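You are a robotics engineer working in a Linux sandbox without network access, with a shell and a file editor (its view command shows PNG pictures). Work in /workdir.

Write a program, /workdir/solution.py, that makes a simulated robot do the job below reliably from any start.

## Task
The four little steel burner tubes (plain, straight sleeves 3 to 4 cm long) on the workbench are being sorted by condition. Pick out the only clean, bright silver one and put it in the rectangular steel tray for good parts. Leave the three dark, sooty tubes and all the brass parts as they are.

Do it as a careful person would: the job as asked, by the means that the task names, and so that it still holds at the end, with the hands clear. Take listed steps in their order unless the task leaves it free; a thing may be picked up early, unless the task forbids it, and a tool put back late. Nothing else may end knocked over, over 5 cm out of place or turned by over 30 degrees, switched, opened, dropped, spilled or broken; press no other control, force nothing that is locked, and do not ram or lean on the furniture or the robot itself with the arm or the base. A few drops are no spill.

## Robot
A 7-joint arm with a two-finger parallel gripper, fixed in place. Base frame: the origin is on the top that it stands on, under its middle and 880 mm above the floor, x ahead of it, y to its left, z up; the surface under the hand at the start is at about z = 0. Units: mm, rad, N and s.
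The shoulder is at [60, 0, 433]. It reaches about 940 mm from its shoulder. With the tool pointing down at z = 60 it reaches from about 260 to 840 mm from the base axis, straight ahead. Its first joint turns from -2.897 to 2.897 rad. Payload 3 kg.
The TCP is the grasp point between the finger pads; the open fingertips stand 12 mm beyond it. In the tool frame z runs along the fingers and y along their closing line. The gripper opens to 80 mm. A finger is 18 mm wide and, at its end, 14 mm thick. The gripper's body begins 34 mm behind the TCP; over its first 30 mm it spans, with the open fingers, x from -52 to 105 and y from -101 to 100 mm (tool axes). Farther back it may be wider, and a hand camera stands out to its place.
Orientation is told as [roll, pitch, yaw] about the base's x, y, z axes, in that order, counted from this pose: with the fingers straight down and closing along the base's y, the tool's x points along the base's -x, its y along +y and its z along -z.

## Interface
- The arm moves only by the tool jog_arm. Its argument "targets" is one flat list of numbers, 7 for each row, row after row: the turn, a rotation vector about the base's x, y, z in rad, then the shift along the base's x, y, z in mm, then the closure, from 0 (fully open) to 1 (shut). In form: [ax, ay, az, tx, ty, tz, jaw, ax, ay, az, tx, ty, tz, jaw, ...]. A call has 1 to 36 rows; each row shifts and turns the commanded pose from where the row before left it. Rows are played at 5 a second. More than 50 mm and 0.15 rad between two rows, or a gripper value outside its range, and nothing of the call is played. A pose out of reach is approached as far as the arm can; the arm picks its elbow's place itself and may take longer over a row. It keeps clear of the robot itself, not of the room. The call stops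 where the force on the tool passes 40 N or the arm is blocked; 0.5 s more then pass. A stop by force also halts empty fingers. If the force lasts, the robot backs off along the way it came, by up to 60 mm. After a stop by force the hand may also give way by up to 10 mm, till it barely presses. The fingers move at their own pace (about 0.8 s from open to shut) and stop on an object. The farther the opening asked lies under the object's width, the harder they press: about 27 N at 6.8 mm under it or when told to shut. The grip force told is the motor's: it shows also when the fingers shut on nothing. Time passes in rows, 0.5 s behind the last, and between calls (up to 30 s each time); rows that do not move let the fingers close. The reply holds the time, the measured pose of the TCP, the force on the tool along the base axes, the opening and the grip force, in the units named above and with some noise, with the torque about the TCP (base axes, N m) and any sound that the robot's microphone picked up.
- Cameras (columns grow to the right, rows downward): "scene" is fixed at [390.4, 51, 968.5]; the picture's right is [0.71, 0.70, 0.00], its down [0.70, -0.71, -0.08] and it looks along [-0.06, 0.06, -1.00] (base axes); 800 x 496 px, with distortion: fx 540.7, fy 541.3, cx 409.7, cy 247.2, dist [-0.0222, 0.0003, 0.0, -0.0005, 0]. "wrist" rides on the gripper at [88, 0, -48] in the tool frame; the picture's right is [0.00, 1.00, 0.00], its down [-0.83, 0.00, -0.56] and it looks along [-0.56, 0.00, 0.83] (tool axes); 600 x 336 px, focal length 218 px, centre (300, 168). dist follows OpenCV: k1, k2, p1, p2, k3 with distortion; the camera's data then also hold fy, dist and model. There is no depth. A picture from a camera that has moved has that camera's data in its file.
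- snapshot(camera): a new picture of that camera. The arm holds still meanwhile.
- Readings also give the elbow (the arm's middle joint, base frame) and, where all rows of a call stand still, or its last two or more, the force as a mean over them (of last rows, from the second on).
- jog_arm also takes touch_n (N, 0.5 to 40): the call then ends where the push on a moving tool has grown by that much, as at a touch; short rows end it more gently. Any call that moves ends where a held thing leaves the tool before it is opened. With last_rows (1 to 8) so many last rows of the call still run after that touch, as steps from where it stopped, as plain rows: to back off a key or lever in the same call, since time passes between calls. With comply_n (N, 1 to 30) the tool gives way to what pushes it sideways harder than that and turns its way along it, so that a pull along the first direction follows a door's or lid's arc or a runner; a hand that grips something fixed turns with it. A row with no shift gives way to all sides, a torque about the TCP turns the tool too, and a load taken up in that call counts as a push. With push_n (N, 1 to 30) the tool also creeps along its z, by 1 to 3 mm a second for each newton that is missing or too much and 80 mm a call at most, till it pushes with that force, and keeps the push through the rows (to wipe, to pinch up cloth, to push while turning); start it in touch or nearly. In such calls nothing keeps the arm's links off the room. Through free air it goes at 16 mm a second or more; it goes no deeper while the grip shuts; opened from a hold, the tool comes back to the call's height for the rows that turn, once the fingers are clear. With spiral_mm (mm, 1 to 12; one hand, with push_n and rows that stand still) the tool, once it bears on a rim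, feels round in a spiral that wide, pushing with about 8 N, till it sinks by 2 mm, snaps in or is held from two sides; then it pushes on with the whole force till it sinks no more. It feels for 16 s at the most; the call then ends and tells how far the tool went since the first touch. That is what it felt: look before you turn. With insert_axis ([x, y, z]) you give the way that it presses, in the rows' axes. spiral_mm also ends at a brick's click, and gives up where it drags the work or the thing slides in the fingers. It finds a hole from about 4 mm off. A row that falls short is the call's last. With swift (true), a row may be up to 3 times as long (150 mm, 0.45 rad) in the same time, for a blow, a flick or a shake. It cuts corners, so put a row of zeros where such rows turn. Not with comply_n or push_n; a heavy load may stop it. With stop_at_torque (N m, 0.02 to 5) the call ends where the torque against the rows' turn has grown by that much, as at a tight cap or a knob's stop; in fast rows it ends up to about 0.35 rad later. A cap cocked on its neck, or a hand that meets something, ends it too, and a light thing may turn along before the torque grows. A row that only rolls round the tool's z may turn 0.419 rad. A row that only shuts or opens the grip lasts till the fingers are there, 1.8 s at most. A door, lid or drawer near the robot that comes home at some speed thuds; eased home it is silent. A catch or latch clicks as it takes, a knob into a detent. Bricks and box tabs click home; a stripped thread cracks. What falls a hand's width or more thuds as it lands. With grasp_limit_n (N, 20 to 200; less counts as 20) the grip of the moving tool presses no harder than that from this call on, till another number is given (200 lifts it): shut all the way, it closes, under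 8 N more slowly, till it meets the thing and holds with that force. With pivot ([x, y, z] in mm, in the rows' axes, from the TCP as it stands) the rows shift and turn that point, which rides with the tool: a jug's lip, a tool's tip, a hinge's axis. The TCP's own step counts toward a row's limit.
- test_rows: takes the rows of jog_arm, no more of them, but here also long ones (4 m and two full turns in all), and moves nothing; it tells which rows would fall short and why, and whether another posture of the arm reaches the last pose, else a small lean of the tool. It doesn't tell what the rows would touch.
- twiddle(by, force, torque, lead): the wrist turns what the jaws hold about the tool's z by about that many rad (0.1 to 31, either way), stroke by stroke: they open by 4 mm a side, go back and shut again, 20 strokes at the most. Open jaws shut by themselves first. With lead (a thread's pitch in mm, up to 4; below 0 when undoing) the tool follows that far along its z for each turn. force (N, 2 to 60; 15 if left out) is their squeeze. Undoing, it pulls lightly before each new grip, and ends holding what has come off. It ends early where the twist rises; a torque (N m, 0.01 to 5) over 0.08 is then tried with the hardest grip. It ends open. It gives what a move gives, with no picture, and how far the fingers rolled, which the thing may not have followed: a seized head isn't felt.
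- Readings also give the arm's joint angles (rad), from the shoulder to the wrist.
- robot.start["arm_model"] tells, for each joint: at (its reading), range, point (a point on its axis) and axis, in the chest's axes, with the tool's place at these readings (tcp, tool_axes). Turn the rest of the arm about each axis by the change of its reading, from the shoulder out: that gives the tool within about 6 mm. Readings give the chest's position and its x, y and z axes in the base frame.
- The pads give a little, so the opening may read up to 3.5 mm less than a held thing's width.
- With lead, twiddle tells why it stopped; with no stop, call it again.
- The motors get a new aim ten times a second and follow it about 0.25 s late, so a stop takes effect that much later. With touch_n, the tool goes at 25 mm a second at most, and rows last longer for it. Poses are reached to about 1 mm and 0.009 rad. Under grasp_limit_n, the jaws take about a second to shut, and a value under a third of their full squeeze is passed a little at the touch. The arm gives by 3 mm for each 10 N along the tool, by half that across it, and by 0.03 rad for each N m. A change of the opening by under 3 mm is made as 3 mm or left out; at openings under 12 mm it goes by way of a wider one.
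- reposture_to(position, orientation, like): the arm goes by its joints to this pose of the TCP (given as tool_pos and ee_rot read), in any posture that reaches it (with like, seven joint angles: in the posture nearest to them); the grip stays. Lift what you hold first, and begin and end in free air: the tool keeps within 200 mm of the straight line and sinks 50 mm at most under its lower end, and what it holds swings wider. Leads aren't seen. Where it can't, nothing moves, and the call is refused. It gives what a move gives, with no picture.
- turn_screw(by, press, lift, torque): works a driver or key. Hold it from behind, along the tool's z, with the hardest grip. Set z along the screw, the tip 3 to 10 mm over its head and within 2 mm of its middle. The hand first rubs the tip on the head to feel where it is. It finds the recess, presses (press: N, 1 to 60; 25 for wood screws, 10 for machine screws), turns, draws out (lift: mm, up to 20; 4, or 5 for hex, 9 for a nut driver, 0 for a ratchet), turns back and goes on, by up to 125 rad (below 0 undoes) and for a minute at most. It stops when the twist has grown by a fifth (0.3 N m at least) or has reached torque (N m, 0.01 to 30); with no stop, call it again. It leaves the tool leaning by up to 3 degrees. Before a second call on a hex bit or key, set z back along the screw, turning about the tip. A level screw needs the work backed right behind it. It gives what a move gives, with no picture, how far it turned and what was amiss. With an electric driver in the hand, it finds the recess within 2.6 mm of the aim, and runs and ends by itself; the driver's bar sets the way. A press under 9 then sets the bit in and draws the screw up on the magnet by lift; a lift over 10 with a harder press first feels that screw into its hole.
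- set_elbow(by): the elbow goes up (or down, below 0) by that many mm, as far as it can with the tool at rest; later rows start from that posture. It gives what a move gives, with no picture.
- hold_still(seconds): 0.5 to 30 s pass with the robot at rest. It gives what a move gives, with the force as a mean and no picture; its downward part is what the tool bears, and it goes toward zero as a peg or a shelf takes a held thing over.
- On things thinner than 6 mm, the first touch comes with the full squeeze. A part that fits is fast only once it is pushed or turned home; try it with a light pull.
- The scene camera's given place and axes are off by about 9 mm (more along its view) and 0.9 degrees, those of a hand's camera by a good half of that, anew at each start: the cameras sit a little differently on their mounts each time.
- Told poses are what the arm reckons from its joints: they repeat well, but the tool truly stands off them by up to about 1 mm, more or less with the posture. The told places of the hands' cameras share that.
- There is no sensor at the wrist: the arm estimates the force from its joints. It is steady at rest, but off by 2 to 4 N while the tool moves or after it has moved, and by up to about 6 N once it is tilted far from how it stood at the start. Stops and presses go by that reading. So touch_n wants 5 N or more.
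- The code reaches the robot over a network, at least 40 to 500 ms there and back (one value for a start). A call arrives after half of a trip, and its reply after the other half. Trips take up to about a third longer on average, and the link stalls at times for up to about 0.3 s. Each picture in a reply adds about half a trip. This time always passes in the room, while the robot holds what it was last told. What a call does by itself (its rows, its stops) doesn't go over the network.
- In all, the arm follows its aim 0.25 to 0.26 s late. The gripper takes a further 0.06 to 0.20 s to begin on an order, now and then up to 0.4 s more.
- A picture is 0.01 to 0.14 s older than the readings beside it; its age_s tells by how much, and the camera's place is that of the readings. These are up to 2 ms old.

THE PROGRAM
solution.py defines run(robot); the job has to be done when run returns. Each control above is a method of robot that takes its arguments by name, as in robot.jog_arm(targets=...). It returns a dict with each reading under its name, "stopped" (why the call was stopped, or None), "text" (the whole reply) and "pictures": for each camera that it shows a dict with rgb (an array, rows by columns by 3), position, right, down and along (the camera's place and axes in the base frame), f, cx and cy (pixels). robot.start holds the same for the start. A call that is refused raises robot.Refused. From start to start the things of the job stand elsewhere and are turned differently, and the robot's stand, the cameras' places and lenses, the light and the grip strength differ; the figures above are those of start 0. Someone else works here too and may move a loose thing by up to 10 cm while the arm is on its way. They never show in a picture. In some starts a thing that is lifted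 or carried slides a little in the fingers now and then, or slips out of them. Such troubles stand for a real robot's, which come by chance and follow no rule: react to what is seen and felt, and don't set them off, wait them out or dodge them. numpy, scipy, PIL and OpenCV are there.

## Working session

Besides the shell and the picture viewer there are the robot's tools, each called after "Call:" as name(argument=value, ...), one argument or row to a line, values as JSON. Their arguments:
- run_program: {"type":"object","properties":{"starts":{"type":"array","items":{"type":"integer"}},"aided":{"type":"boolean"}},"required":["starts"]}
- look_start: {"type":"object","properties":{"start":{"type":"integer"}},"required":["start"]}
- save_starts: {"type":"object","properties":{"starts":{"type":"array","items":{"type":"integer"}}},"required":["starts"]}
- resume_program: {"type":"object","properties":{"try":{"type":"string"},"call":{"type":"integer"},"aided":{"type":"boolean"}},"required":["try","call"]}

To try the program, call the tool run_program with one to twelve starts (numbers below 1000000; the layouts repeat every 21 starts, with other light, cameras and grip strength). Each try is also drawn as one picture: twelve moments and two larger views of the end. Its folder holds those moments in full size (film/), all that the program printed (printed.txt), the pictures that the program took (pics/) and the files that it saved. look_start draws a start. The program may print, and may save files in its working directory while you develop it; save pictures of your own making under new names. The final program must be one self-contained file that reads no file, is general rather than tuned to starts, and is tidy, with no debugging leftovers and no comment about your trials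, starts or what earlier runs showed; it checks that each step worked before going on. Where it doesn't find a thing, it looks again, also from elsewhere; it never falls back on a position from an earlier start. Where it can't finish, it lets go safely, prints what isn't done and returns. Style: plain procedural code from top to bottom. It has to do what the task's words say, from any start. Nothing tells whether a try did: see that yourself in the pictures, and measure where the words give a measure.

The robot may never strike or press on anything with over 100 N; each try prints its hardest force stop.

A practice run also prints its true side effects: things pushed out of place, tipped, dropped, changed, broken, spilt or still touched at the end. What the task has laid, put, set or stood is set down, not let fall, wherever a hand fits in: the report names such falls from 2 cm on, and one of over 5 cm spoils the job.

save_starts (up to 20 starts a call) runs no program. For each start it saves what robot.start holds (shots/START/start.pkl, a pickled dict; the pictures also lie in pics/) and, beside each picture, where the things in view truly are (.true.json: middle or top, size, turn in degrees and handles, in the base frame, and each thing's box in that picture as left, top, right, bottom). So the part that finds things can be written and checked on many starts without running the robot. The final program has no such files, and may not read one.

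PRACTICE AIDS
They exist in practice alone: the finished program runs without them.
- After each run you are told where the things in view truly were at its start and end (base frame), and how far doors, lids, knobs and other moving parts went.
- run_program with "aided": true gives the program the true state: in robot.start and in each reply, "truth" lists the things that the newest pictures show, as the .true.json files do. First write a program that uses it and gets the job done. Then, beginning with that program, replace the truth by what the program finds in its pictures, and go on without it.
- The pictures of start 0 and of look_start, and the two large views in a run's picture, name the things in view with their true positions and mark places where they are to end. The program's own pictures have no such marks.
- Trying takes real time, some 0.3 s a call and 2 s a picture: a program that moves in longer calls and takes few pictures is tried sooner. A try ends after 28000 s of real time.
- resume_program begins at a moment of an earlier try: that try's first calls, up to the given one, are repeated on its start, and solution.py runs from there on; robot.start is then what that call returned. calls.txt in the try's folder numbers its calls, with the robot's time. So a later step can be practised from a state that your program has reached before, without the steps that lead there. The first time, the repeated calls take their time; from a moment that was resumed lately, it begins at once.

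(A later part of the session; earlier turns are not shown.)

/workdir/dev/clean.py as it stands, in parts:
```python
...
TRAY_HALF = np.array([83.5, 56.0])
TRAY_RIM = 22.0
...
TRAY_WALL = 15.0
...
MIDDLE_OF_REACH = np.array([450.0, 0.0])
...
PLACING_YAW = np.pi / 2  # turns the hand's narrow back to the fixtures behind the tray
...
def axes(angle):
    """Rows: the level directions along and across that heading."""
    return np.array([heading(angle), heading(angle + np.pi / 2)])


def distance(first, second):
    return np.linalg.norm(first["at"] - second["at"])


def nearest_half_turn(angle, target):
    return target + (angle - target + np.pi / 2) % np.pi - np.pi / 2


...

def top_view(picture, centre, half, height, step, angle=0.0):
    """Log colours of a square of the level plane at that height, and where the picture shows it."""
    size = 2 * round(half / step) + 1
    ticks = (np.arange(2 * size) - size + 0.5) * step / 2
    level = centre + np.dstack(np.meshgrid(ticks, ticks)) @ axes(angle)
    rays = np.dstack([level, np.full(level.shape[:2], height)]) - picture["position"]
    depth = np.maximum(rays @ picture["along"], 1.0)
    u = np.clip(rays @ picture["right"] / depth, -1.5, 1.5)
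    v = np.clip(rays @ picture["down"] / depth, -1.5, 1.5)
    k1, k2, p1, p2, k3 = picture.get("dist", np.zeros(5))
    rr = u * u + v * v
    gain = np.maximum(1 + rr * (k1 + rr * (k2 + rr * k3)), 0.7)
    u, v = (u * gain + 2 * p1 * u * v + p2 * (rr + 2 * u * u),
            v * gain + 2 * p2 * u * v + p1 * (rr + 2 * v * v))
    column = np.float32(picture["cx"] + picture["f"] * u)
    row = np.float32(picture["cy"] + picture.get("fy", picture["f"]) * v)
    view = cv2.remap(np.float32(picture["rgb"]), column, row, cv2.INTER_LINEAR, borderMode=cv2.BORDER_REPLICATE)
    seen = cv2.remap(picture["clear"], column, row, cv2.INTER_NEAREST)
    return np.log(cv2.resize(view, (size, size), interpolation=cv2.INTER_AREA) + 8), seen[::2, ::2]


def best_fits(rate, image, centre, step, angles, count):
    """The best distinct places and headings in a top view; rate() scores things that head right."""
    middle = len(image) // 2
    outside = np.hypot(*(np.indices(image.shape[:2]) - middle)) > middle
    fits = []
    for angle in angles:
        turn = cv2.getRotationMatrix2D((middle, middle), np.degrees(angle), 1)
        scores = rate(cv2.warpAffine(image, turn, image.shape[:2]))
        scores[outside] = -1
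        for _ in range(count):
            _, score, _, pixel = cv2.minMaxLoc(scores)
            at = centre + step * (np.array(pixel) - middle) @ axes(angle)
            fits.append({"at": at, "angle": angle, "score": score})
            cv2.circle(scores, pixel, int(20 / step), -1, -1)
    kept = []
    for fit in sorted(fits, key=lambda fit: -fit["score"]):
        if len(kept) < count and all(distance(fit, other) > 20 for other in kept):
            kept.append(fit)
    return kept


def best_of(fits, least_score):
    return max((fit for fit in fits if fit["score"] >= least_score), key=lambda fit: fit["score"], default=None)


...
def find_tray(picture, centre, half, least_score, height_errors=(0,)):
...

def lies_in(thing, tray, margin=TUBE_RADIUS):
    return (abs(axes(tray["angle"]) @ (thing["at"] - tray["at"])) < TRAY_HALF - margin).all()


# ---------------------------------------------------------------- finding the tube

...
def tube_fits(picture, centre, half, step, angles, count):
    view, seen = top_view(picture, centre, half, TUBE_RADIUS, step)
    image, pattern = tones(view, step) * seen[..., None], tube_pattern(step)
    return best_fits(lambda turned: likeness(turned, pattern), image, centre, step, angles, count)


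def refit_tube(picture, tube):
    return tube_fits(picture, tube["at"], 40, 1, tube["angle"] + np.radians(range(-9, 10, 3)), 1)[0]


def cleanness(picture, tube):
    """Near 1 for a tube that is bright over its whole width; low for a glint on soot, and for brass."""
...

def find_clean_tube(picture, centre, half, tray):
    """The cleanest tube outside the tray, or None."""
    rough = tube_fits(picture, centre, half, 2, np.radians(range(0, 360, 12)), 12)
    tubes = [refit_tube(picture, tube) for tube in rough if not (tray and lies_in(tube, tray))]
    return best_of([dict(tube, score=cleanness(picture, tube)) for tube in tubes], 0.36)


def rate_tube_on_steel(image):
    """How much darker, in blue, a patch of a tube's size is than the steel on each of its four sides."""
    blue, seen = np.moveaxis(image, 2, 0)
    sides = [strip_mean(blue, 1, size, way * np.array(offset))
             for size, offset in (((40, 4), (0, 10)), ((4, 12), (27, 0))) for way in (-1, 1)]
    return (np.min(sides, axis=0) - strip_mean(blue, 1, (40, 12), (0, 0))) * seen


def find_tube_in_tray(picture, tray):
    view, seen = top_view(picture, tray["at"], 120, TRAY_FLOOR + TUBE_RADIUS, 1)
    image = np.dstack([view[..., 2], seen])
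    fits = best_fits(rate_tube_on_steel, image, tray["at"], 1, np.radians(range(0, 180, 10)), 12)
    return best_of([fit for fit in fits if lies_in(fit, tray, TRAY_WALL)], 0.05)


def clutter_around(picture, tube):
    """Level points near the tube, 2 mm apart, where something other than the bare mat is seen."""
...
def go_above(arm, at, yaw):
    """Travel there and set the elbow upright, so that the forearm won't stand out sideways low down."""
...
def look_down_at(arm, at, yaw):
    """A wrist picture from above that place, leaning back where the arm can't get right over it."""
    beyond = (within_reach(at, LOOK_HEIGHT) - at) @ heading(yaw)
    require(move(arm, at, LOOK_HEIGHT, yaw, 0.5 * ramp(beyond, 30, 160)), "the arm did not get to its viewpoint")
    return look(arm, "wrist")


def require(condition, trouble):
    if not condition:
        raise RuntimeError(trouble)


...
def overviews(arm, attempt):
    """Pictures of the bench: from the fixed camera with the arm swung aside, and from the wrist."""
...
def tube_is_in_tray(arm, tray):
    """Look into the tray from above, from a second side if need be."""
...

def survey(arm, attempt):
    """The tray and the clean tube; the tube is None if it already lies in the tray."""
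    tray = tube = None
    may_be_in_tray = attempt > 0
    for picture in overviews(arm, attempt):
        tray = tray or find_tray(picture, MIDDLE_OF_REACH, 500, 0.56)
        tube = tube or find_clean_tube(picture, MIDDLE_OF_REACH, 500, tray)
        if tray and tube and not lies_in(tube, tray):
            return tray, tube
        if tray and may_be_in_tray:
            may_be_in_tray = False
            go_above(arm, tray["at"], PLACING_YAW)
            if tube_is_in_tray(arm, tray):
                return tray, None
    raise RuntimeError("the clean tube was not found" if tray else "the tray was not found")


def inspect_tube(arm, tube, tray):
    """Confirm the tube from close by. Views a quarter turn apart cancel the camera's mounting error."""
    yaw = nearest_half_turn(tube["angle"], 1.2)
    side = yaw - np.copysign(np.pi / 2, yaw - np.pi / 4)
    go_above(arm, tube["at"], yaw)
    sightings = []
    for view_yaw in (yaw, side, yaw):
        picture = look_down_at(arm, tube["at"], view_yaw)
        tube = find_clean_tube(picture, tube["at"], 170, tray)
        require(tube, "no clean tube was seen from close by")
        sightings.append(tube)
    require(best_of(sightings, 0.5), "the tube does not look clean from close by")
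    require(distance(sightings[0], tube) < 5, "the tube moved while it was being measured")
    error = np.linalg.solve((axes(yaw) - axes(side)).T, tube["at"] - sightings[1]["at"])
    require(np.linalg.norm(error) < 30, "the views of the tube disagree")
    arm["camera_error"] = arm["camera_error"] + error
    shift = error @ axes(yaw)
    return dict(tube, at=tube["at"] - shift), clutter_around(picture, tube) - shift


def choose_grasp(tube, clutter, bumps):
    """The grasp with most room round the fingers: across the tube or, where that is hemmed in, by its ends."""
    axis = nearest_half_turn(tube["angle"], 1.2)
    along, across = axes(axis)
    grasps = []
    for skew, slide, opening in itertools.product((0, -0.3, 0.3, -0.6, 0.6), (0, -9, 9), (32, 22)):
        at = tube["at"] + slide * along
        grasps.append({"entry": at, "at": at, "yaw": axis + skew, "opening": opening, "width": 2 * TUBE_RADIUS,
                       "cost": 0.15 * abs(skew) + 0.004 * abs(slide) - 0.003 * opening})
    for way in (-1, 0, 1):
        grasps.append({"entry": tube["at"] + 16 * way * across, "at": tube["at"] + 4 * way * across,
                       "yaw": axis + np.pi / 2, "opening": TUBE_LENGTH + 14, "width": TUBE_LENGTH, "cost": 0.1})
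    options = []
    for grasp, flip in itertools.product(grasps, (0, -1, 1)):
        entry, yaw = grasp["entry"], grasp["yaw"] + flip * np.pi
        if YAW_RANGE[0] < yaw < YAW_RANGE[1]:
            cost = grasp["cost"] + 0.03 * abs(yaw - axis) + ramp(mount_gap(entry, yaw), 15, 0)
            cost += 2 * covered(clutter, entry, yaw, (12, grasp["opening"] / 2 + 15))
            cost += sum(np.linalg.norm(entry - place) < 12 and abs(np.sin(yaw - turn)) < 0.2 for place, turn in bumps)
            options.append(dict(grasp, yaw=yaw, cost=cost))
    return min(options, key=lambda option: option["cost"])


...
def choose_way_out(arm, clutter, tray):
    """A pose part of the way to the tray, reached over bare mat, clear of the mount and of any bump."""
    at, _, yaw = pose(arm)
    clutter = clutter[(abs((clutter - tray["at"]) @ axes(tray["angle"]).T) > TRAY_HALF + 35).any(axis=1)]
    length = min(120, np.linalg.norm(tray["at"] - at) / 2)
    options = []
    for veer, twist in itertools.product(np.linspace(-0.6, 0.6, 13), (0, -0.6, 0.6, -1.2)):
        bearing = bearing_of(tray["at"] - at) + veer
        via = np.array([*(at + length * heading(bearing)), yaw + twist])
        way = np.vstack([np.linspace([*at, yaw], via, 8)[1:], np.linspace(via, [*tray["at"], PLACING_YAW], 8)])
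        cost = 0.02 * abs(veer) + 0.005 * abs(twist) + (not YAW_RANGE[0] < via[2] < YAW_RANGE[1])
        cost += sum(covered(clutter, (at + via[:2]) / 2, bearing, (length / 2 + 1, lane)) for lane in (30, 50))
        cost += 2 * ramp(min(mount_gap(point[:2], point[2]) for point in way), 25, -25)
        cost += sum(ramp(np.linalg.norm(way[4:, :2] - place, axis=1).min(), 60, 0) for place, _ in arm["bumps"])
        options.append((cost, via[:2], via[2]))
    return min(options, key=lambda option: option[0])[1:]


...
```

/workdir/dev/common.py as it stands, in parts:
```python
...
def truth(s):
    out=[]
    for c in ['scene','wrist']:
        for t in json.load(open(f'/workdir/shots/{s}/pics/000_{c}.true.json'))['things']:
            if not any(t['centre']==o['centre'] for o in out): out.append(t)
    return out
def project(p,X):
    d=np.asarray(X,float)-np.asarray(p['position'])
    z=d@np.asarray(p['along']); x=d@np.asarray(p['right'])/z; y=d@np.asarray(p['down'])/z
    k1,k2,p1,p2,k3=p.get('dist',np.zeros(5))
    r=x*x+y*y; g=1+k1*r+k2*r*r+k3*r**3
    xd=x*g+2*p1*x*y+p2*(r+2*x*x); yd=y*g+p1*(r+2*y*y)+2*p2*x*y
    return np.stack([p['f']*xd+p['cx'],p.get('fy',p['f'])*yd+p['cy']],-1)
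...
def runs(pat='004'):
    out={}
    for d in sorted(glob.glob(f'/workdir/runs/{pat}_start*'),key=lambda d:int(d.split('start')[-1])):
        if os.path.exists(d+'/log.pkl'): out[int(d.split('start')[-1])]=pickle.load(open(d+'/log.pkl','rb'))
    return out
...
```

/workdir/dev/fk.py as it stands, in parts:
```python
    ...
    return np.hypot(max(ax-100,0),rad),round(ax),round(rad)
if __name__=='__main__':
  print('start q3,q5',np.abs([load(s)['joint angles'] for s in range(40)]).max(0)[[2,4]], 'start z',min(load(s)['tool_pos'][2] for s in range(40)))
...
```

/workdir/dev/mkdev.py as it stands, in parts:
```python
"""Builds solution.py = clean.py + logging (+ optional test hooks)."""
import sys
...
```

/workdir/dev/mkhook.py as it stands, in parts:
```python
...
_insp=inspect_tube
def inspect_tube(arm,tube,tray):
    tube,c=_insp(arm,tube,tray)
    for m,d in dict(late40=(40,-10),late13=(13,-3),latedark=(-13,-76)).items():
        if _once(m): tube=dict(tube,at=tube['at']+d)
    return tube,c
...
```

View /tmp/a.png

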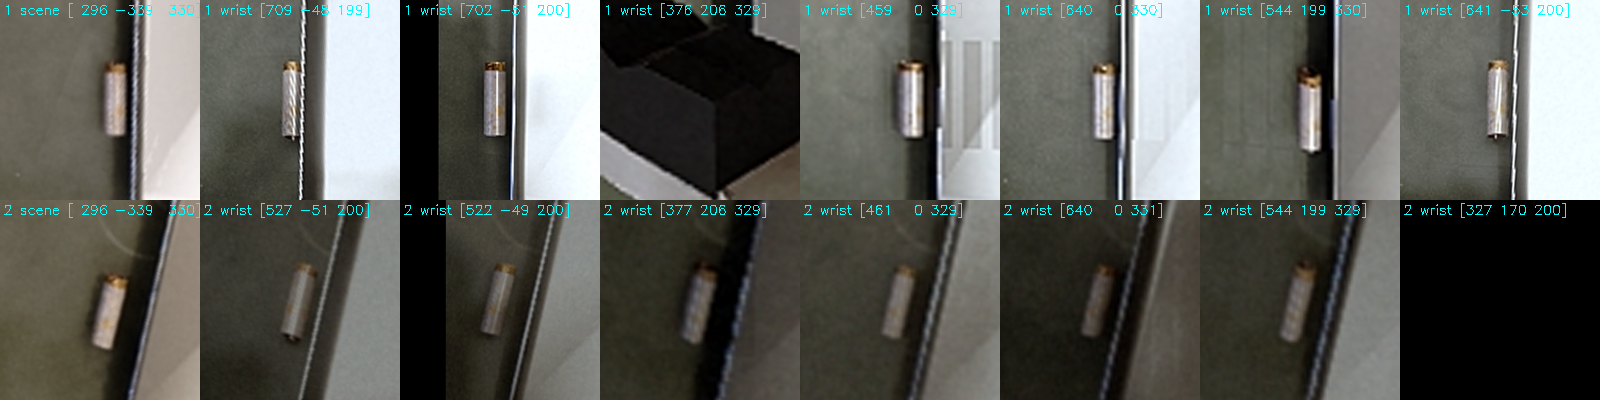

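```bash
cd /workdir/dev; python3 - <<'E'
s=open('clean.py').read()
def rep(a,b):
    global s
    assert s.count(a)==1,(s.count(a),a)
    s=s.replace(a,b)
def between(a,b,new):
    global s
    i=s.index(a); j=s.index(b,i); s=s[:i]+new+s[j:]
between("def top_view","def best_fits",'''def project(picture, level, height):
    """The columns and rows at which the picture shows those level places at that height."""
    rays = np.insert(level, 2, height, axis=-1) - picture["position"]
    depth = np.maximum(rays @ picture["along"], 1.0)
    u = np.clip(rays @ picture["right"] / depth, -1.5, 1.5)
    v = np.clip(rays @ picture["down"] / depth, -1.5, 1.5)
    k1, k2, p1, p2, k3 = picture.get("dist", np.zeros(5))
    rr = u * u + v * v
    gain = np.maximum(1 + rr * (k1 + rr * (k2 + rr * k3)), 0.7)
    u, v = (u * gain + 2 * p1 * u * v + p2 * (rr + 2 * u * u),
            v * gain + 2 * p2 * u * v + p1 * (rr + 2 * v * v))
    return np.float32([picture["cx"] + picture["f"] * u, picture["cy"] + picture.get("fy", picture["f"]) * v])


def top_view(picture, centre, half, height, step, angle=0.0):
    """Log colours of a square of the level plane at that height, and where the picture shows it."""
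    size = 2 * round(half / step) + 1
    ticks = (np.arange(2 * size) - size + 0.5) * step / 2
    column, row = project(picture, centre + np.dstack(np.meshgrid(ticks, ticks)) @ axes(angle), height)
    view = cv2.remap(np.float32(picture["rgb"]), column, row, cv2.INTER_LINEAR, borderMode=cv2.BORDER_REPLICATE)
    seen = cv2.remap(picture["clear"], column, row, cv2.INTER_NEAREST)
    return np.log(cv2.resize(view, (size, size), interpolation=cv2.INTER_AREA) + 8), seen[::2, ::2]


''')
between("def lies_in","# ---------------------------------------------------------------- finding the tube",'''def inside(tray, at, margin):
    """Whether that place, or each of several, lies so far within the tray's rim."""
    return (abs((at - tray["at"]) @ axes(tray["angle"]).T) < TRAY_HALF - margin).all(axis=-1)


def without_tray(picture, tray):
    """The picture with the tray painted over like the mat, so that a tube next to it stands out."""
    if tray is None:
        return picture
    masks = np.zeros((2, *picture["clear"].shape), np.uint8)
    for mask, border in zip(masks, (4, 30)):
        corners = tray["at"] + ((TRAY_HALF + border) * [(1, 1), (1, -1), (-1, -1), (-1, 1)]) @ axes(tray["angle"])
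        cv2.fillPoly(mask, [np.int32(project(picture, corners, TRAY_RIM).T.round()).copy()], 1)
    rgb = np.array(picture["rgb"])
    rgb[masks[0] > 0] = np.median(rgb[masks[1] > masks[0]], axis=0)
    return dict(picture, rgb=rgb)


''')
between("def find_clean_tube","def rate_tube_on_steel",'''def find_clean_tube(picture, centre, half, tray):
    """The cleanest tube outside the tray, as this picture shows them, or None."""
    picture = without_tray(picture, tray)
    rough = tube_fits(picture, centre, half, 2, np.radians(range(0, 360, 12)), 20)
    tubes = [refit_tube(picture, tube) for tube in rough]
    return best_of([dict(tube, score=cleanness(picture, tube)) for tube in tubes], 0.36)


''')
rep("if lies_in(fit, tray, TRAY_WALL)]",'if inside(tray, fit["at"], TRAY_WALL)]')
rep('''clutter[(abs((clutter - tray["at"]) @ axes(tray["angle"]).T) > TRAY_HALF + 35).any(axis=1)]''','''clutter[~inside(tray, clutter, -35)]''')
rep('''        tray = tray or find_tray(picture, MIDDLE_OF_REACH, 500, 0.56)
        tube = tube or find_clean_tube(picture, MIDDLE_OF_REACH, 500, tray)
        if tray and tube and not lies_in(tube, tray):''','''        rim = find_tray(picture, MIDDLE_OF_REACH, 500, 0.56)
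        tray = rim or tray
        tube = tube or find_clean_tube(picture, MIDDLE_OF_REACH, 500, rim)
        if tray and tube:''')
rep('''find_clean_tube(picture, tube["at"], 170, tray)''','''find_clean_tube(picture, tube["at"], 170, find_tray(picture, tube["at"], 240, 0.5))''')
rep("def inspect_tube(arm, tube, tray):","def inspect_tube(arm, tube):")
rep("inspect_tube(arm, tube, tray)","inspect_tube(arm, tube)")
open('clean.py','w').write(s)
E
sed -i 's/inspect_tube(arm,tube,tray)/inspect_tube(arm,tube)/; s/_insp(arm,tube,tray)/_insp(arm,tube)/' mkhook.py
cat > e5.py <<'E'
from common import *
from clean import *
import common,sys
from multiprocessing import Pool
cv2.setNumThreads(1)
D=[]
later={('010',1):(638,-55),('010',2):(449,-35),('010',3):(399,58),('010',16):(365,-21),('010',11):(406,144),('009',11):(407,159),('008',0):(274,194),('008',1):(381,99),('008',3):(396,83)}
for pat in ('006','007','008','009','010'):
  for s,L in runs(pat).items():
    c=np.array([t for t in truth(s%21) if t.get('yaw')==164][0]['centre'][:2])
    looks=[l for l in L if l['tag']=='look']; seen=[]
    for i,l in enumerate(looks[:-1]):
        if l['tool'][2]<150 or l['p']['rgb'].max()==0: continue
        if i>4:
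            if (pat,s) not in later: break
            c=np.array(later[pat,s]); k=np.append(l['tool'],100*np.array(l['p']['right']))
            if any(np.linalg.norm(k-o)<25 for o in seen): continue
            seen.append(k)
        D.append((pat,s,i,l,c))
def f(j):
    pat,s,i,l,c=D[j]; p=dict(l['p'],clear=np.float32(l['p']['clear']))
    near=l['tool'][2]<250; centre=np.array(l['tool'][:2]) if near else MIDDLE_OF_REACH
    rim=find_tray(p,centre,240,0.5) if near else find_tray(p,centre,500,0.56)
    p=without_tray(p,rim)
    T=[refit_tube(p,t) for t in tube_fits(p,centre,170 if near else 500,2,np.radians(range(0,360,12)),20)]
    sc=[(cleanness(p,t),np.linalg.norm(t['at']-c)<36,t['score'],t['at']) for t in T]
    return max([(a,b) for a,y,b,_ in sc if y]+[(-1,0)]),max([(a,tuple(np.int32(at).tolist())) for a,y,b,at in sc if not y]),rim is not None
if __name__=='__main__':
  R=Pool(8).map(f,range(len(D)))
  for name,sel in(('scene',lambda d:d[2]==0),('close',lambda d:0<d[2]<4 and d[3]['tool'][2]<250)):
    r=[x for d,x in zip(D,R) if sel(d)]; print(name,len(r),'true min',np.round(sorted(x[0][0] for x in r)[:4],2),'false max',np.round(sorted(x[1][0] for x in r)[-6:],2))
  print([(d[0],d[1],d[2],round(x[1][0],2),x[1][1]) for d,x in zip(D,R) if x[1][0]>0.33].__repr__().replace('np.float64','').replace('np.float32',''))
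  o={}
  for d,x in zip(D,R):
    if d[2]>4: o.setdefault(d[:2],[]).append(f"{d[3]['cam'][0]}{d[3]['tool'][2]:.0f}{'T' if x[2] else ''}:{x[0][0]:.2f}({x[0][1]:.2f})/{x[1][0]:.2f}")
  for k in o: print(k,*o[k])
E
time python3 e5.py
```

```text
scene 32 true min [0.81 0.89 0.93 0.94] false max [0.2  0.21 0.21 0.21 0.24 0.24]
close 94 true min [0.84 0.84 0.88 0.88] false max [0.15 0.15 0.15 0.16 0.18 0.18]
[('010', 2, 11, (0.34), (262, 128))]
('008', 0) s330T:1.00(0.77)/0.11 w201:0.91(0.76)/0.11 w200:0.97(0.74)/0.09
('008', 1) s330T:1.00(0.84)/0.09 w200:0.95(0.72)/0.02 w200:0.95(0.72)/0.04
('008', 3) s330T:0.68(0.64)/0.05 w200:1.00(0.79)/0.01 w200T:0.79(0.67)/0.01
('009', 11) s329T:1.00(0.78)/0.20 w199T:0.85(0.68)/0.07 w201:1.00(0.76)/0.18 w330:0.97(0.74)/0.19 w331:0.66(0.69)/0.15 w329T:0.81(0.65)/0.20 w330T:0.83(0.67)/0.08
('010', 1) s330T:0.92(0.71)/0.09 w200T:0.97(0.78)/0.10 w200T:0.41(0.76)/0.05 w330:-1.00(0.00)/0.21 w330:-1.00(0.00)/0.10 w330:0.32(0.55)/0.19 w330:0.00(0.32)/0.11 w200T:1.00(0.76)/0.19 w200T:0.61(0.55)/0.05
('010', 2) s331T:0.13(0.54)/0.13 w200T:0.84(0.67)/0.08 w200T:0.61(0.68)/0.06 w329:0.00(0.50)/0.24 w330:0.31(0.52)/0.11 w331T:0.43(0.63)/0.17 w329T:0.52(0.54)/0.34 w201:-1.00(0.00)/0.17
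('010', 3) s329T:0.58(0.54)/0.09 w200:0.67(0.59)/0.06 w200T:1.00(0.78)/0.02
('010', 11) s330T:1.00(0.81)/0.15 w200T:0.85(0.68)/0.32 w199:0.92(0.71)/0.11
('010', 16) s330T:0.99(0.74)/0.14 w200:0.97(0.75)/0.01 w200T:0.65(0.62)/0.02
real	2m27.289s
user	4m47.664s
sys	0m3.876s
```

```bash
cd /workdir/dev; python3 - <<'E'
s=open('clean.py').read()
def rep(a,b):
    global s
    assert s.count(a)==1,(s.count(a),a)
    s=s.replace(a,b)
def between(a,b,new):
    global s
    i=s.index(a); j=s.index(b,i); s=s[:i]+new+s[j:]
rep('''    if tray is None:
        return picture
    masks''','''    rim = tray and find_tray(picture, tray["at"], 150, 0.3)
    if rim is None:
        return picture
    masks''')
rep('''corners = tray["at"] + ((TRAY_HALF + border) * [(1, 1), (1, -1), (-1, -1), (-1, 1)]) @ axes(tray["angle"])''','''corners = rim["at"] + ((TRAY_HALF + border) * [(1, 1), (1, -1), (-1, -1), (-1, 1)]) @ axes(rim["angle"])''')
rep("outside the tray, as this picture shows them, or None","outside the tray, or None")
between("def survey","def choose_grasp",'''def survey(arm, attempt):
    """The tray and the clean tube; the tube is None if it already lies in the tray."""
    tray = tube = None
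    may_be_at_tray = attempt > 0
    for picture in overviews(arm, attempt):
        tray = tray or find_tray(picture, MIDDLE_OF_REACH, 500, 0.56)
        tube = tube or find_clean_tube(picture, MIDDLE_OF_REACH, 500, tray)
        if tray and not tube and may_be_at_tray:
            may_be_at_tray = False
            go_above(arm, tray["at"], PLACING_YAW)
            if tube_is_in_tray(arm, tray):
                return tray, None
            tube = find_clean_tube(look_down_at(arm, tray["at"], PLACING_YAW), tray["at"], 200, tray)
        if tray and tube:
            return tray, tube
    raise RuntimeError("the clean tube was not found" if tray else "the tray was not found")


def inspect_tube(arm, tube, tray):
    """Confirm the tube from close by. Views a quarter turn apart cancel the camera's mounting error."""
    yaw = nearest_half_turn(tube["angle"], 1.2)
    side = yaw - np.copysign(np.pi / 2, yaw - np.pi / 4)
    go_above(arm, tube["at"], yaw)
    sightings = []
    for view_yaw in (yaw, side, yaw):
        picture = look_down_at(arm, tube["at"], view_yaw)
        sighting = find_clean_tube(picture, tube["at"], 170, tray)
        if sighting:
            tube = dict(sighting, picture=picture, view_yaw=view_yaw)
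            sightings.append(tube)
    require(best_of(sightings, 0.5), "no clean tube was seen from close by")
    error = np.zeros(2)
    if len(sightings) == 3:
        require(distance(sightings[0], tube) < 5, "the tube moved while it was being measured")
        error = np.linalg.solve((axes(yaw) - axes(side)).T, tube["at"] - sightings[1]["at"])
        require(np.linalg.norm(error) < 30, "the views of the tube disagree")
    arm["camera_error"] = arm["camera_error"] + error
    shift = error @ axes(tube["view_yaw"])
    return dict(tube, at=tube["at"] - shift), clutter_around(tube["picture"], tube) - shift


''')
rep("inspect_tube(arm, tube)\n","inspect_tube(arm, tube, tray)\n")
open('clean.py','w').write(s)
E
sed -i 's/inspect_tube(arm,tube)/inspect_tube(arm,tube,tray)/; s/_insp(arm,tube)/_insp(arm,tube,tray)/' mkhook.py
python3 - <<'E'
import sys; sys.path.insert(0,'/workdir/dev')
from common import *
for s in (15,17,18,19): print(s,[t['centre'] for t in truth(s) if t.get('yaw')==164 or 'tray' in t['name']])
E
```

```text
15 [[276.0, 206.0, 6.0], [475.0, -11.0, 11.0]]
17 [[226.0, 256.0, 6.0], [468.0, 69.0, 11.0]]
18 [[276.0, 256.0, 6.0], [396.0, 4.0, 11.0]]
19 [[326.0, 206.0, 6.0], [586.0, -50.0, 11.0]]
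```

```bash
cd /workdir/dev; python3 mkhook.py 1=wall:8:0 2=wall:18:0 15=at:353:161:1.57 19=at:291:208:1.57; python3 mkdev.py h_fault.py
```

```text
{'1': 'at:639:-49:1.55', '2': 'at:450:-29:1.34', '15': 'at:353:161:1.57', '19': 'at:291:208:1.57'}
```

Call:
run_program(
  starts=[1,2,15,19],
)

```text
start 1: the program ran to its end; ended at 119 s after 59 calls; force stops 0; side effects: none; picture: runs/011_start1/film.png
truly, at the start (base frame, mm): burner tube middle [326.0, 206.0, 6.0], turned 164.0 degrees; steel parts tray middle [704.0, -50.0, 11.0], turned 89.0 degrees; clamp lever middle [608.0, 210.0, 210.0], turned to 0.0 degrees (shut 0.0, open 90.0); clamp ram middle [630.0, 190.0, 170.0], slid to 0.0 (shut 0.0, open 32.0); sealing pad middle [630.0, 190.0, 103.0], slid to -0.0 (shut 0.0, open 13.0); burner tube middle [420.0, 161.0, 6.0], turned 0.0 degrees; hand pump middle [730.0, 180.0, 123.0], slid to -0.0 (shut 0.0, open 40.0); burner tube middle [313.0, 130.0, 6.0], turned 20.0 degrees; vent button middle [685.0, 170.0, 32.0], slid to -0.0 (shut 0.0, open 4.0); short burner tube middle [430.0, 218.0, 7.0], turned 40.0 degrees; short domed cap middle [329.0, 254.0, 20.0], turned 0.0 degrees
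truly, at the end (base frame, mm): burner tube middle [702.0, -52.0, 10.0], turned 90.0 degrees; steel parts tray middle [704.0, -50.0, 11.0], turned 89.0 degrees; hand pump middle [730.0, 180.0, 123.0], slid to -0.0 (shut 0.0, open 40.0); clamp ram middle [630.0, 190.0, 170.0], slid to 0.0 (shut 0.0, open 32.0); sealing pad middle [630.0, 190.0, 103.0], slid to -0.0 (shut 0.0, open 13.0); vent button middle [685.0, 170.0, 32.0], slid to -0.0 (shut 0.0, open 4.0); clamp lever middle [608.0, 210.0, 210.0], turned to 0.0 degrees (shut 0.0, open 90.0); lid of the wax tin middle [820.0, 130.0, 20.0], turned 0.0 degrees; tin of wax middle [820.0, 130.0, 11.0], turned 0.0 degrees; gauge needle middle [708.0, 248.0, 103.0], turned to -0.0 degrees (shut 0.0, open 275.0); brass wire wheel middle [910.0, 280.0, 135.0], turned to 0.0 degrees (shut 0.0, open 360.0); brass tube brush middle [1089.0, 10.0, 7.0], turned -8.0 degrees; burner tube middle [420.0, 161.0, 6.0], turned 0.0 degrees; short burner tube middle [430.0, 218.0, 7.0], turned 40.0 degrees
truly, parts that move: clamp lever turns from 0 (shut) to 90 (open) degrees: 0 at the start, 0 to 0 on the way, 0 at the end; clamp ram slides from 0 (shut) to 32 (open) mm: 0 at the start, 0 to 0 on the way, 0 at the end; sealing pad slides from 0 (shut) to 13 (open) mm: -0 at the start, -0 to -0 on the way, -0 at the end; hand pump slides from 0 (shut) to 40 (open) mm: -0 at the start, -0 to -0 on the way, -0 at the end; vent button slides from 0 (shut) to 4 (open) mm: -0 at the start, -0 to -0 on the way, -0 at the end; brass wire wheel turns from 0 (shut) to 360 (open) degrees: 0 at the start, 0 to 0 on the way, 0 at the end; polisher start button slides from 0 (shut) to 4 (open) mm: -0 at the start, -0 to -0 on the way, -0 at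 the end; gauge needle turns from 0 (shut) to 275 (open) degrees: -0 at the start, -0 to -0 on the way, -0 at the end
MODE ['at:639:-49:1.55']
Attempt 1: the tube slipped out of the fingers.
Done: the clean tube lies in the tray.

start 2: the program ran to its end; ended at 136 s after 69 calls; force stops 0; side effects: none; picture: runs/011_start2/film.png
truly, at the start (base frame, mm): burner tube middle [276.0, 206.0, 6.0], turned 164.0 degrees; steel parts tray middle [524.0, -46.0, 11.0], turned 77.0 degrees; clamp lever middle [558.0, 210.0, 210.0], turned to 0.0 degrees (shut 0.0, open 90.0); clamp ram middle [580.0, 190.0, 170.0], slid to 0.0 (shut 0.0, open 32.0); sealing pad middle [580.0, 190.0, 103.0], slid to -0.0 (shut 0.0, open 13.0); hand pump middle [680.0, 180.0, 123.0], slid to -0.0 (shut 0.0, open 40.0); vent button middle [635.0, 170.0, 32.0], slid to -0.0 (shut 0.0, open 4.0); burner tube middle [370.0, 161.0, 6.0], turned 0.0 degrees; short burner tube middle [380.0, 218.0, 7.0], turned 40.0 degrees; burner tube middle [263.0, 130.0, 6.0], turned 20.0 degrees; lid of the wax tin middle [770.0, 130.0, 20.0], turned 0.0 degrees
truly, at the end (base frame, mm): burner tube middle [521.0, -47.0, 10.0], turned 141.0 degrees; steel parts tray middle [524.0, -46.0, 11.0], turned 77.0 degrees; clamp ram middle [580.0, 190.0, 170.0], slid to 0.0 (shut 0.0, open 32.0); clamp lever middle [558.0, 210.0, 210.0], turned to 0.0 degrees (shut 0.0, open 90.0); sealing pad middle [580.0, 190.0, 103.0], slid to -0.0 (shut 0.0, open 13.0); hand pump middle [680.0, 180.0, 123.0], slid to -0.0 (shut 0.0, open 40.0); vent button middle [635.0, 170.0, 32.0], slid to -0.0 (shut 0.0, open 4.0); burner tube middle [370.0, 161.0, 6.0], turned 0.0 degrees; gauge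 needle middle [658.0, 248.0, 103.0], turned to -0.0 degrees (shut 0.0, open 275.0); lid of the wax tin middle [770.0, 130.0, 20.0], turned 0.0 degrees; short burner tube middle [380.0, 218.0, 7.0], turned 40.0 degrees; tin of wax middle [770.0, 130.0, 11.0], turned 0.0 degrees; burner tube middle [263.0, 130.0, 6.0], turned 20.0 degrees; short domed cap middle [279.0, 254.0, 20.0], turned 0.0 degrees; knurled ring nut middle [221.0, 208.0, 4.0], turned 0.0 degrees
truly, parts that move: clamp lever turns from 0 (shut) to 90 (open) degrees: 0 at the start, 0 to 0 on the way, 0 at the end; clamp ram slides from 0 (shut) to 32 (open) mm: 0 at the start, 0 to 0 on the way, 0 at the end; sealing pad slides from 0 (shut) to 13 (open) mm: -0 at the start, -0 to -0 on the way, -0 at the end; hand pump slides from 0 (shut) to 40 (open) mm: -0 at the start, -0 to -0 on the way, -0 at the end; vent button slides from 0 (shut) to 4 (open) mm: -0 at the start, -0 to -0 on the way, -0 at the end; gauge needle turns from 0 (shut) to 275 (open) degrees: -0 at the start, -0 to -0 on the way, -0 at the end
MODE ['at:450:-29:1.34']
Attempt 1: the tube slipped out of the fingers.
Done: the clean tube lies in the tray.

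start 15: the program ran to its end; ended at 140 s after 60 calls; force stops 0; side effects: none; picture: runs/011_start15/film.png
truly, at the start (base frame, mm): burner tube middle [276.0, 206.0, 6.0], turned 164.0 degrees; steel parts tray middle [475.0, -11.0, 11.0], turned 101.0 degrees; clamp lever middle [558.0, 210.0, 210.0], turned to 0.0 degrees (shut 0.0, open 90.0); domed cap middle [268.0, 284.0, 24.0], turned 0.0 degrees; short domed cap middle [279.0, 254.0, 20.0], turned 0.0 degrees; domed cap middle [232.0, 293.0, 25.0], turned 0.0 degrees; domed cap middle [196.0, 294.0, 25.0], turned 0.0 degrees; clamp ram middle [580.0, 190.0, 170.0], slid to 0.0 (shut 0.0, open 32.0); short burner tube middle [380.0, 218.0, 7.0], turned 40.0 degrees; domed cap middle [165.0, 294.0, 26.0], turned 0.0 degrees; knurled ring nut middle [220.0, 242.0, 4.0], turned 0.0 degrees; knurled ring nut middle [223.0, 226.0, 4.0], turned 0.0 degrees; perforated disc middle [263.0, 357.0, 1.0], turned 0.0 degrees; knurled ring nut middle [221.0, 208.0, 4.0], turned 0.0 degrees; knurled ring nut middle [204.0, 241.0, 4.0], turned 0.0 degrees; knurled ring nut middle [207.0, 225.0, 4.0], turned 0.0 degrees
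truly, at the end (base frame, mm): burner tube middle [475.0, -14.0, 10.0], turned 90.0 degrees; steel parts tray middle [475.0, -11.0, 11.0], turned 101.0 degrees; clamp ram middle [580.0, 190.0, 170.0], slid to 0.0 (shut 0.0, open 32.0); clamp lever middle [558.0, 210.0, 210.0], turned to 0.0 degrees (shut 0.0, open 90.0); sealing pad middle [580.0, 190.0, 103.0], slid to -0.0 (shut 0.0, open 13.0); burner tube middle [370.0, 161.0, 6.0], turned 0.0 degrees; hand pump middle [680.0, 180.0, 123.0], slid to -0.0 (shut 0.0, open 40.0); vent button middle [635.0, 170.0, 32.0], slid to -0.0 (shut 0.0, open 4.0); short burner tube middle [380.0, 218.0, 7.0], turned 40.0 degrees; burner tube middle [263.0, 130.0, 6.0], turned 20.0 degrees; gauge needle middle [658.0, 248.0, 103.0], turned to -0.0 degrees (shut 0.0, open 275.0); lid of the wax tin middle [770.0, 130.0, 20.0], turned 0.0 degrees; tin of wax middle [770.0, 130.0, 11.0], turned 0.0 degrees; knurled ring nut middle [221.0, 208.0, 4.0], turned 0.0 degrees; knurled ring nut middle [223.0, 226.0, 4.0], turned 0.0 degrees; knurled ring nut middle [206.0, 209.0, 4.0], turned 0.0 degrees
truly, parts that move: clamp lever turns from 0 (shut) to 90 (open) degrees: 0 at the start, 0 to 0 on the way, 0 at the end; clamp ram slides from 0 (shut) to 32 (open) mm: 0 at the start, 0 to 0 on the way, 0 at the end; top left small parts cabinet drawer slides from 0 (shut) to 125 (open) mm: 0 at the start, 0 to 0 on the way, 0 at the end; sealing pad slides from 0 (shut) to 13 (open) mm: -0 at the start, -0 to -0 on the way, -0 at the end; vent button slides from 0 (shut) to 4 (open) mm: -0 at the start, -0 to -0 on the way, -0 at the end; hand pump slides from 0 (shut) to 40 (open) mm: -0 at the start, -0 to -0 on the way, -0 at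 the end; gauge needle turns from 0 (shut) to 275 (open) degrees: -0 at the start, -0 to -0 on the way, -0 at the end
MODE ['at:353:161:1.57']
Attempt 1: the tube slipped out of the fingers.
Done: the clean tube lies in the tray.

start 19: the program ran to its end; ended at 122 s after 59 calls; force stops 0; side effects: none; picture: runs/011_start19/film.png
truly, at the start (base frame, mm): burner tube middle [326.0, 206.0, 6.0], turned 164.0 degrees; steel parts tray middle [586.0, -50.0, 11.0], turned 105.0 degrees; domed cap middle [318.0, 284.0, 24.0], turned 0.0 degrees; short domed cap middle [329.0, 254.0, 20.0], turned 0.0 degrees; domed cap middle [282.0, 293.0, 25.0], turned 0.0 degrees; clamp lever middle [608.0, 210.0, 210.0], turned to 0.0 degrees (shut 0.0, open 90.0); domed cap middle [246.0, 294.0, 25.0], turned 0.0 degrees; perforated disc middle [313.0, 357.0, 1.0], turned 0.0 degrees; short burner tube middle [430.0, 218.0, 7.0], turned 40.0 degrees; domed cap middle [215.0, 294.0, 26.0], turned 0.0 degrees; knurled ring nut middle [270.0, 242.0, 4.0], turned 0.0 degrees; knurled ring nut middle [273.0, 226.0, 4.0], turned 0.0 degrees; knurled ring nut middle [254.0, 241.0, 4.0], turned 0.0 degrees; knurled ring nut middle [257.0, 225.0, 4.0], turned 0.0 degrees; knurled ring nut middle [271.0, 208.0, 4.0], turned 0.0 degrees; air chamber middle [193.0, 334.0, 21.0], turned -33.0 degrees
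truly, at the end (base frame, mm): burner tube middle [586.0, -37.0, 10.0], turned -180.0 degrees; steel parts tray middle [586.0, -50.0, 11.0], turned 106.0 degrees; clamp ram middle [630.0, 190.0, 170.0], slid to 0.0 (shut 0.0, open 32.0); clamp lever middle [608.0, 210.0, 210.0], turned to 0.0 degrees (shut 0.0, open 90.0); sealing pad middle [630.0, 190.0, 103.0], slid to -0.0 (shut 0.0, open 13.0); hand pump middle [730.0, 180.0, 123.0], slid to -0.0 (shut 0.0, open 40.0); vent button middle [685.0, 170.0, 32.0], slid to -0.0 (shut 0.0, open 4.0); burner tube middle [420.0, 161.0, 6.0], turned 0.0 degrees; gauge needle middle [708.0, 248.0, 103.0], turned to -0.0 degrees (shut 0.0, open 275.0); lid of the wax tin middle [820.0, 130.0, 20.0], turned 0.0 degrees; tin of wax middle [820.0, 130.0, 11.0], turned 0.0 degrees; short burner tube middle [430.0, 218.0, 7.0], turned 40.0 degrees; burner tube middle [313.0, 130.0, 6.0], turned 20.0 degrees; short domed cap middle [329.0, 254.0, 20.0], turned 0.0 degrees
truly, parts that move: clamp lever turns from 0 (shut) to 90 (open) degrees: 0 at the start, 0 to 0 on the way, 0 at the end; second left small parts cabinet drawer slides from 0 (shut) to 125 (open) mm: 0 at the start, 0 to 0 on the way, 0 at the end; clamp ram slides from 0 (shut) to 32 (open) mm: 0 at the start, 0 to 0 on the way, 0 at the end; vent button slides from 0 (shut) to 4 (open) mm: -0 at the start, -0 to -0 on the way, -0 at the end; sealing pad slides from 0 (shut) to 13 (open) mm: -0 at the start, -0 to -0 on the way, -0 at the end; hand pump slides from 0 (shut) to 40 (open) mm: -0 at the start, -0 to -0 on the way, -0 at the end; gauge needle turns from 0 (shut) to 275 (open) degrees: -0 at the start, -0 to -0 on the way, -0 at the end
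MODE ['at:291:208:1.57']
Attempt 1: the tube slipped out of the fingers.
Done: the clean tube lies in the tray.
```

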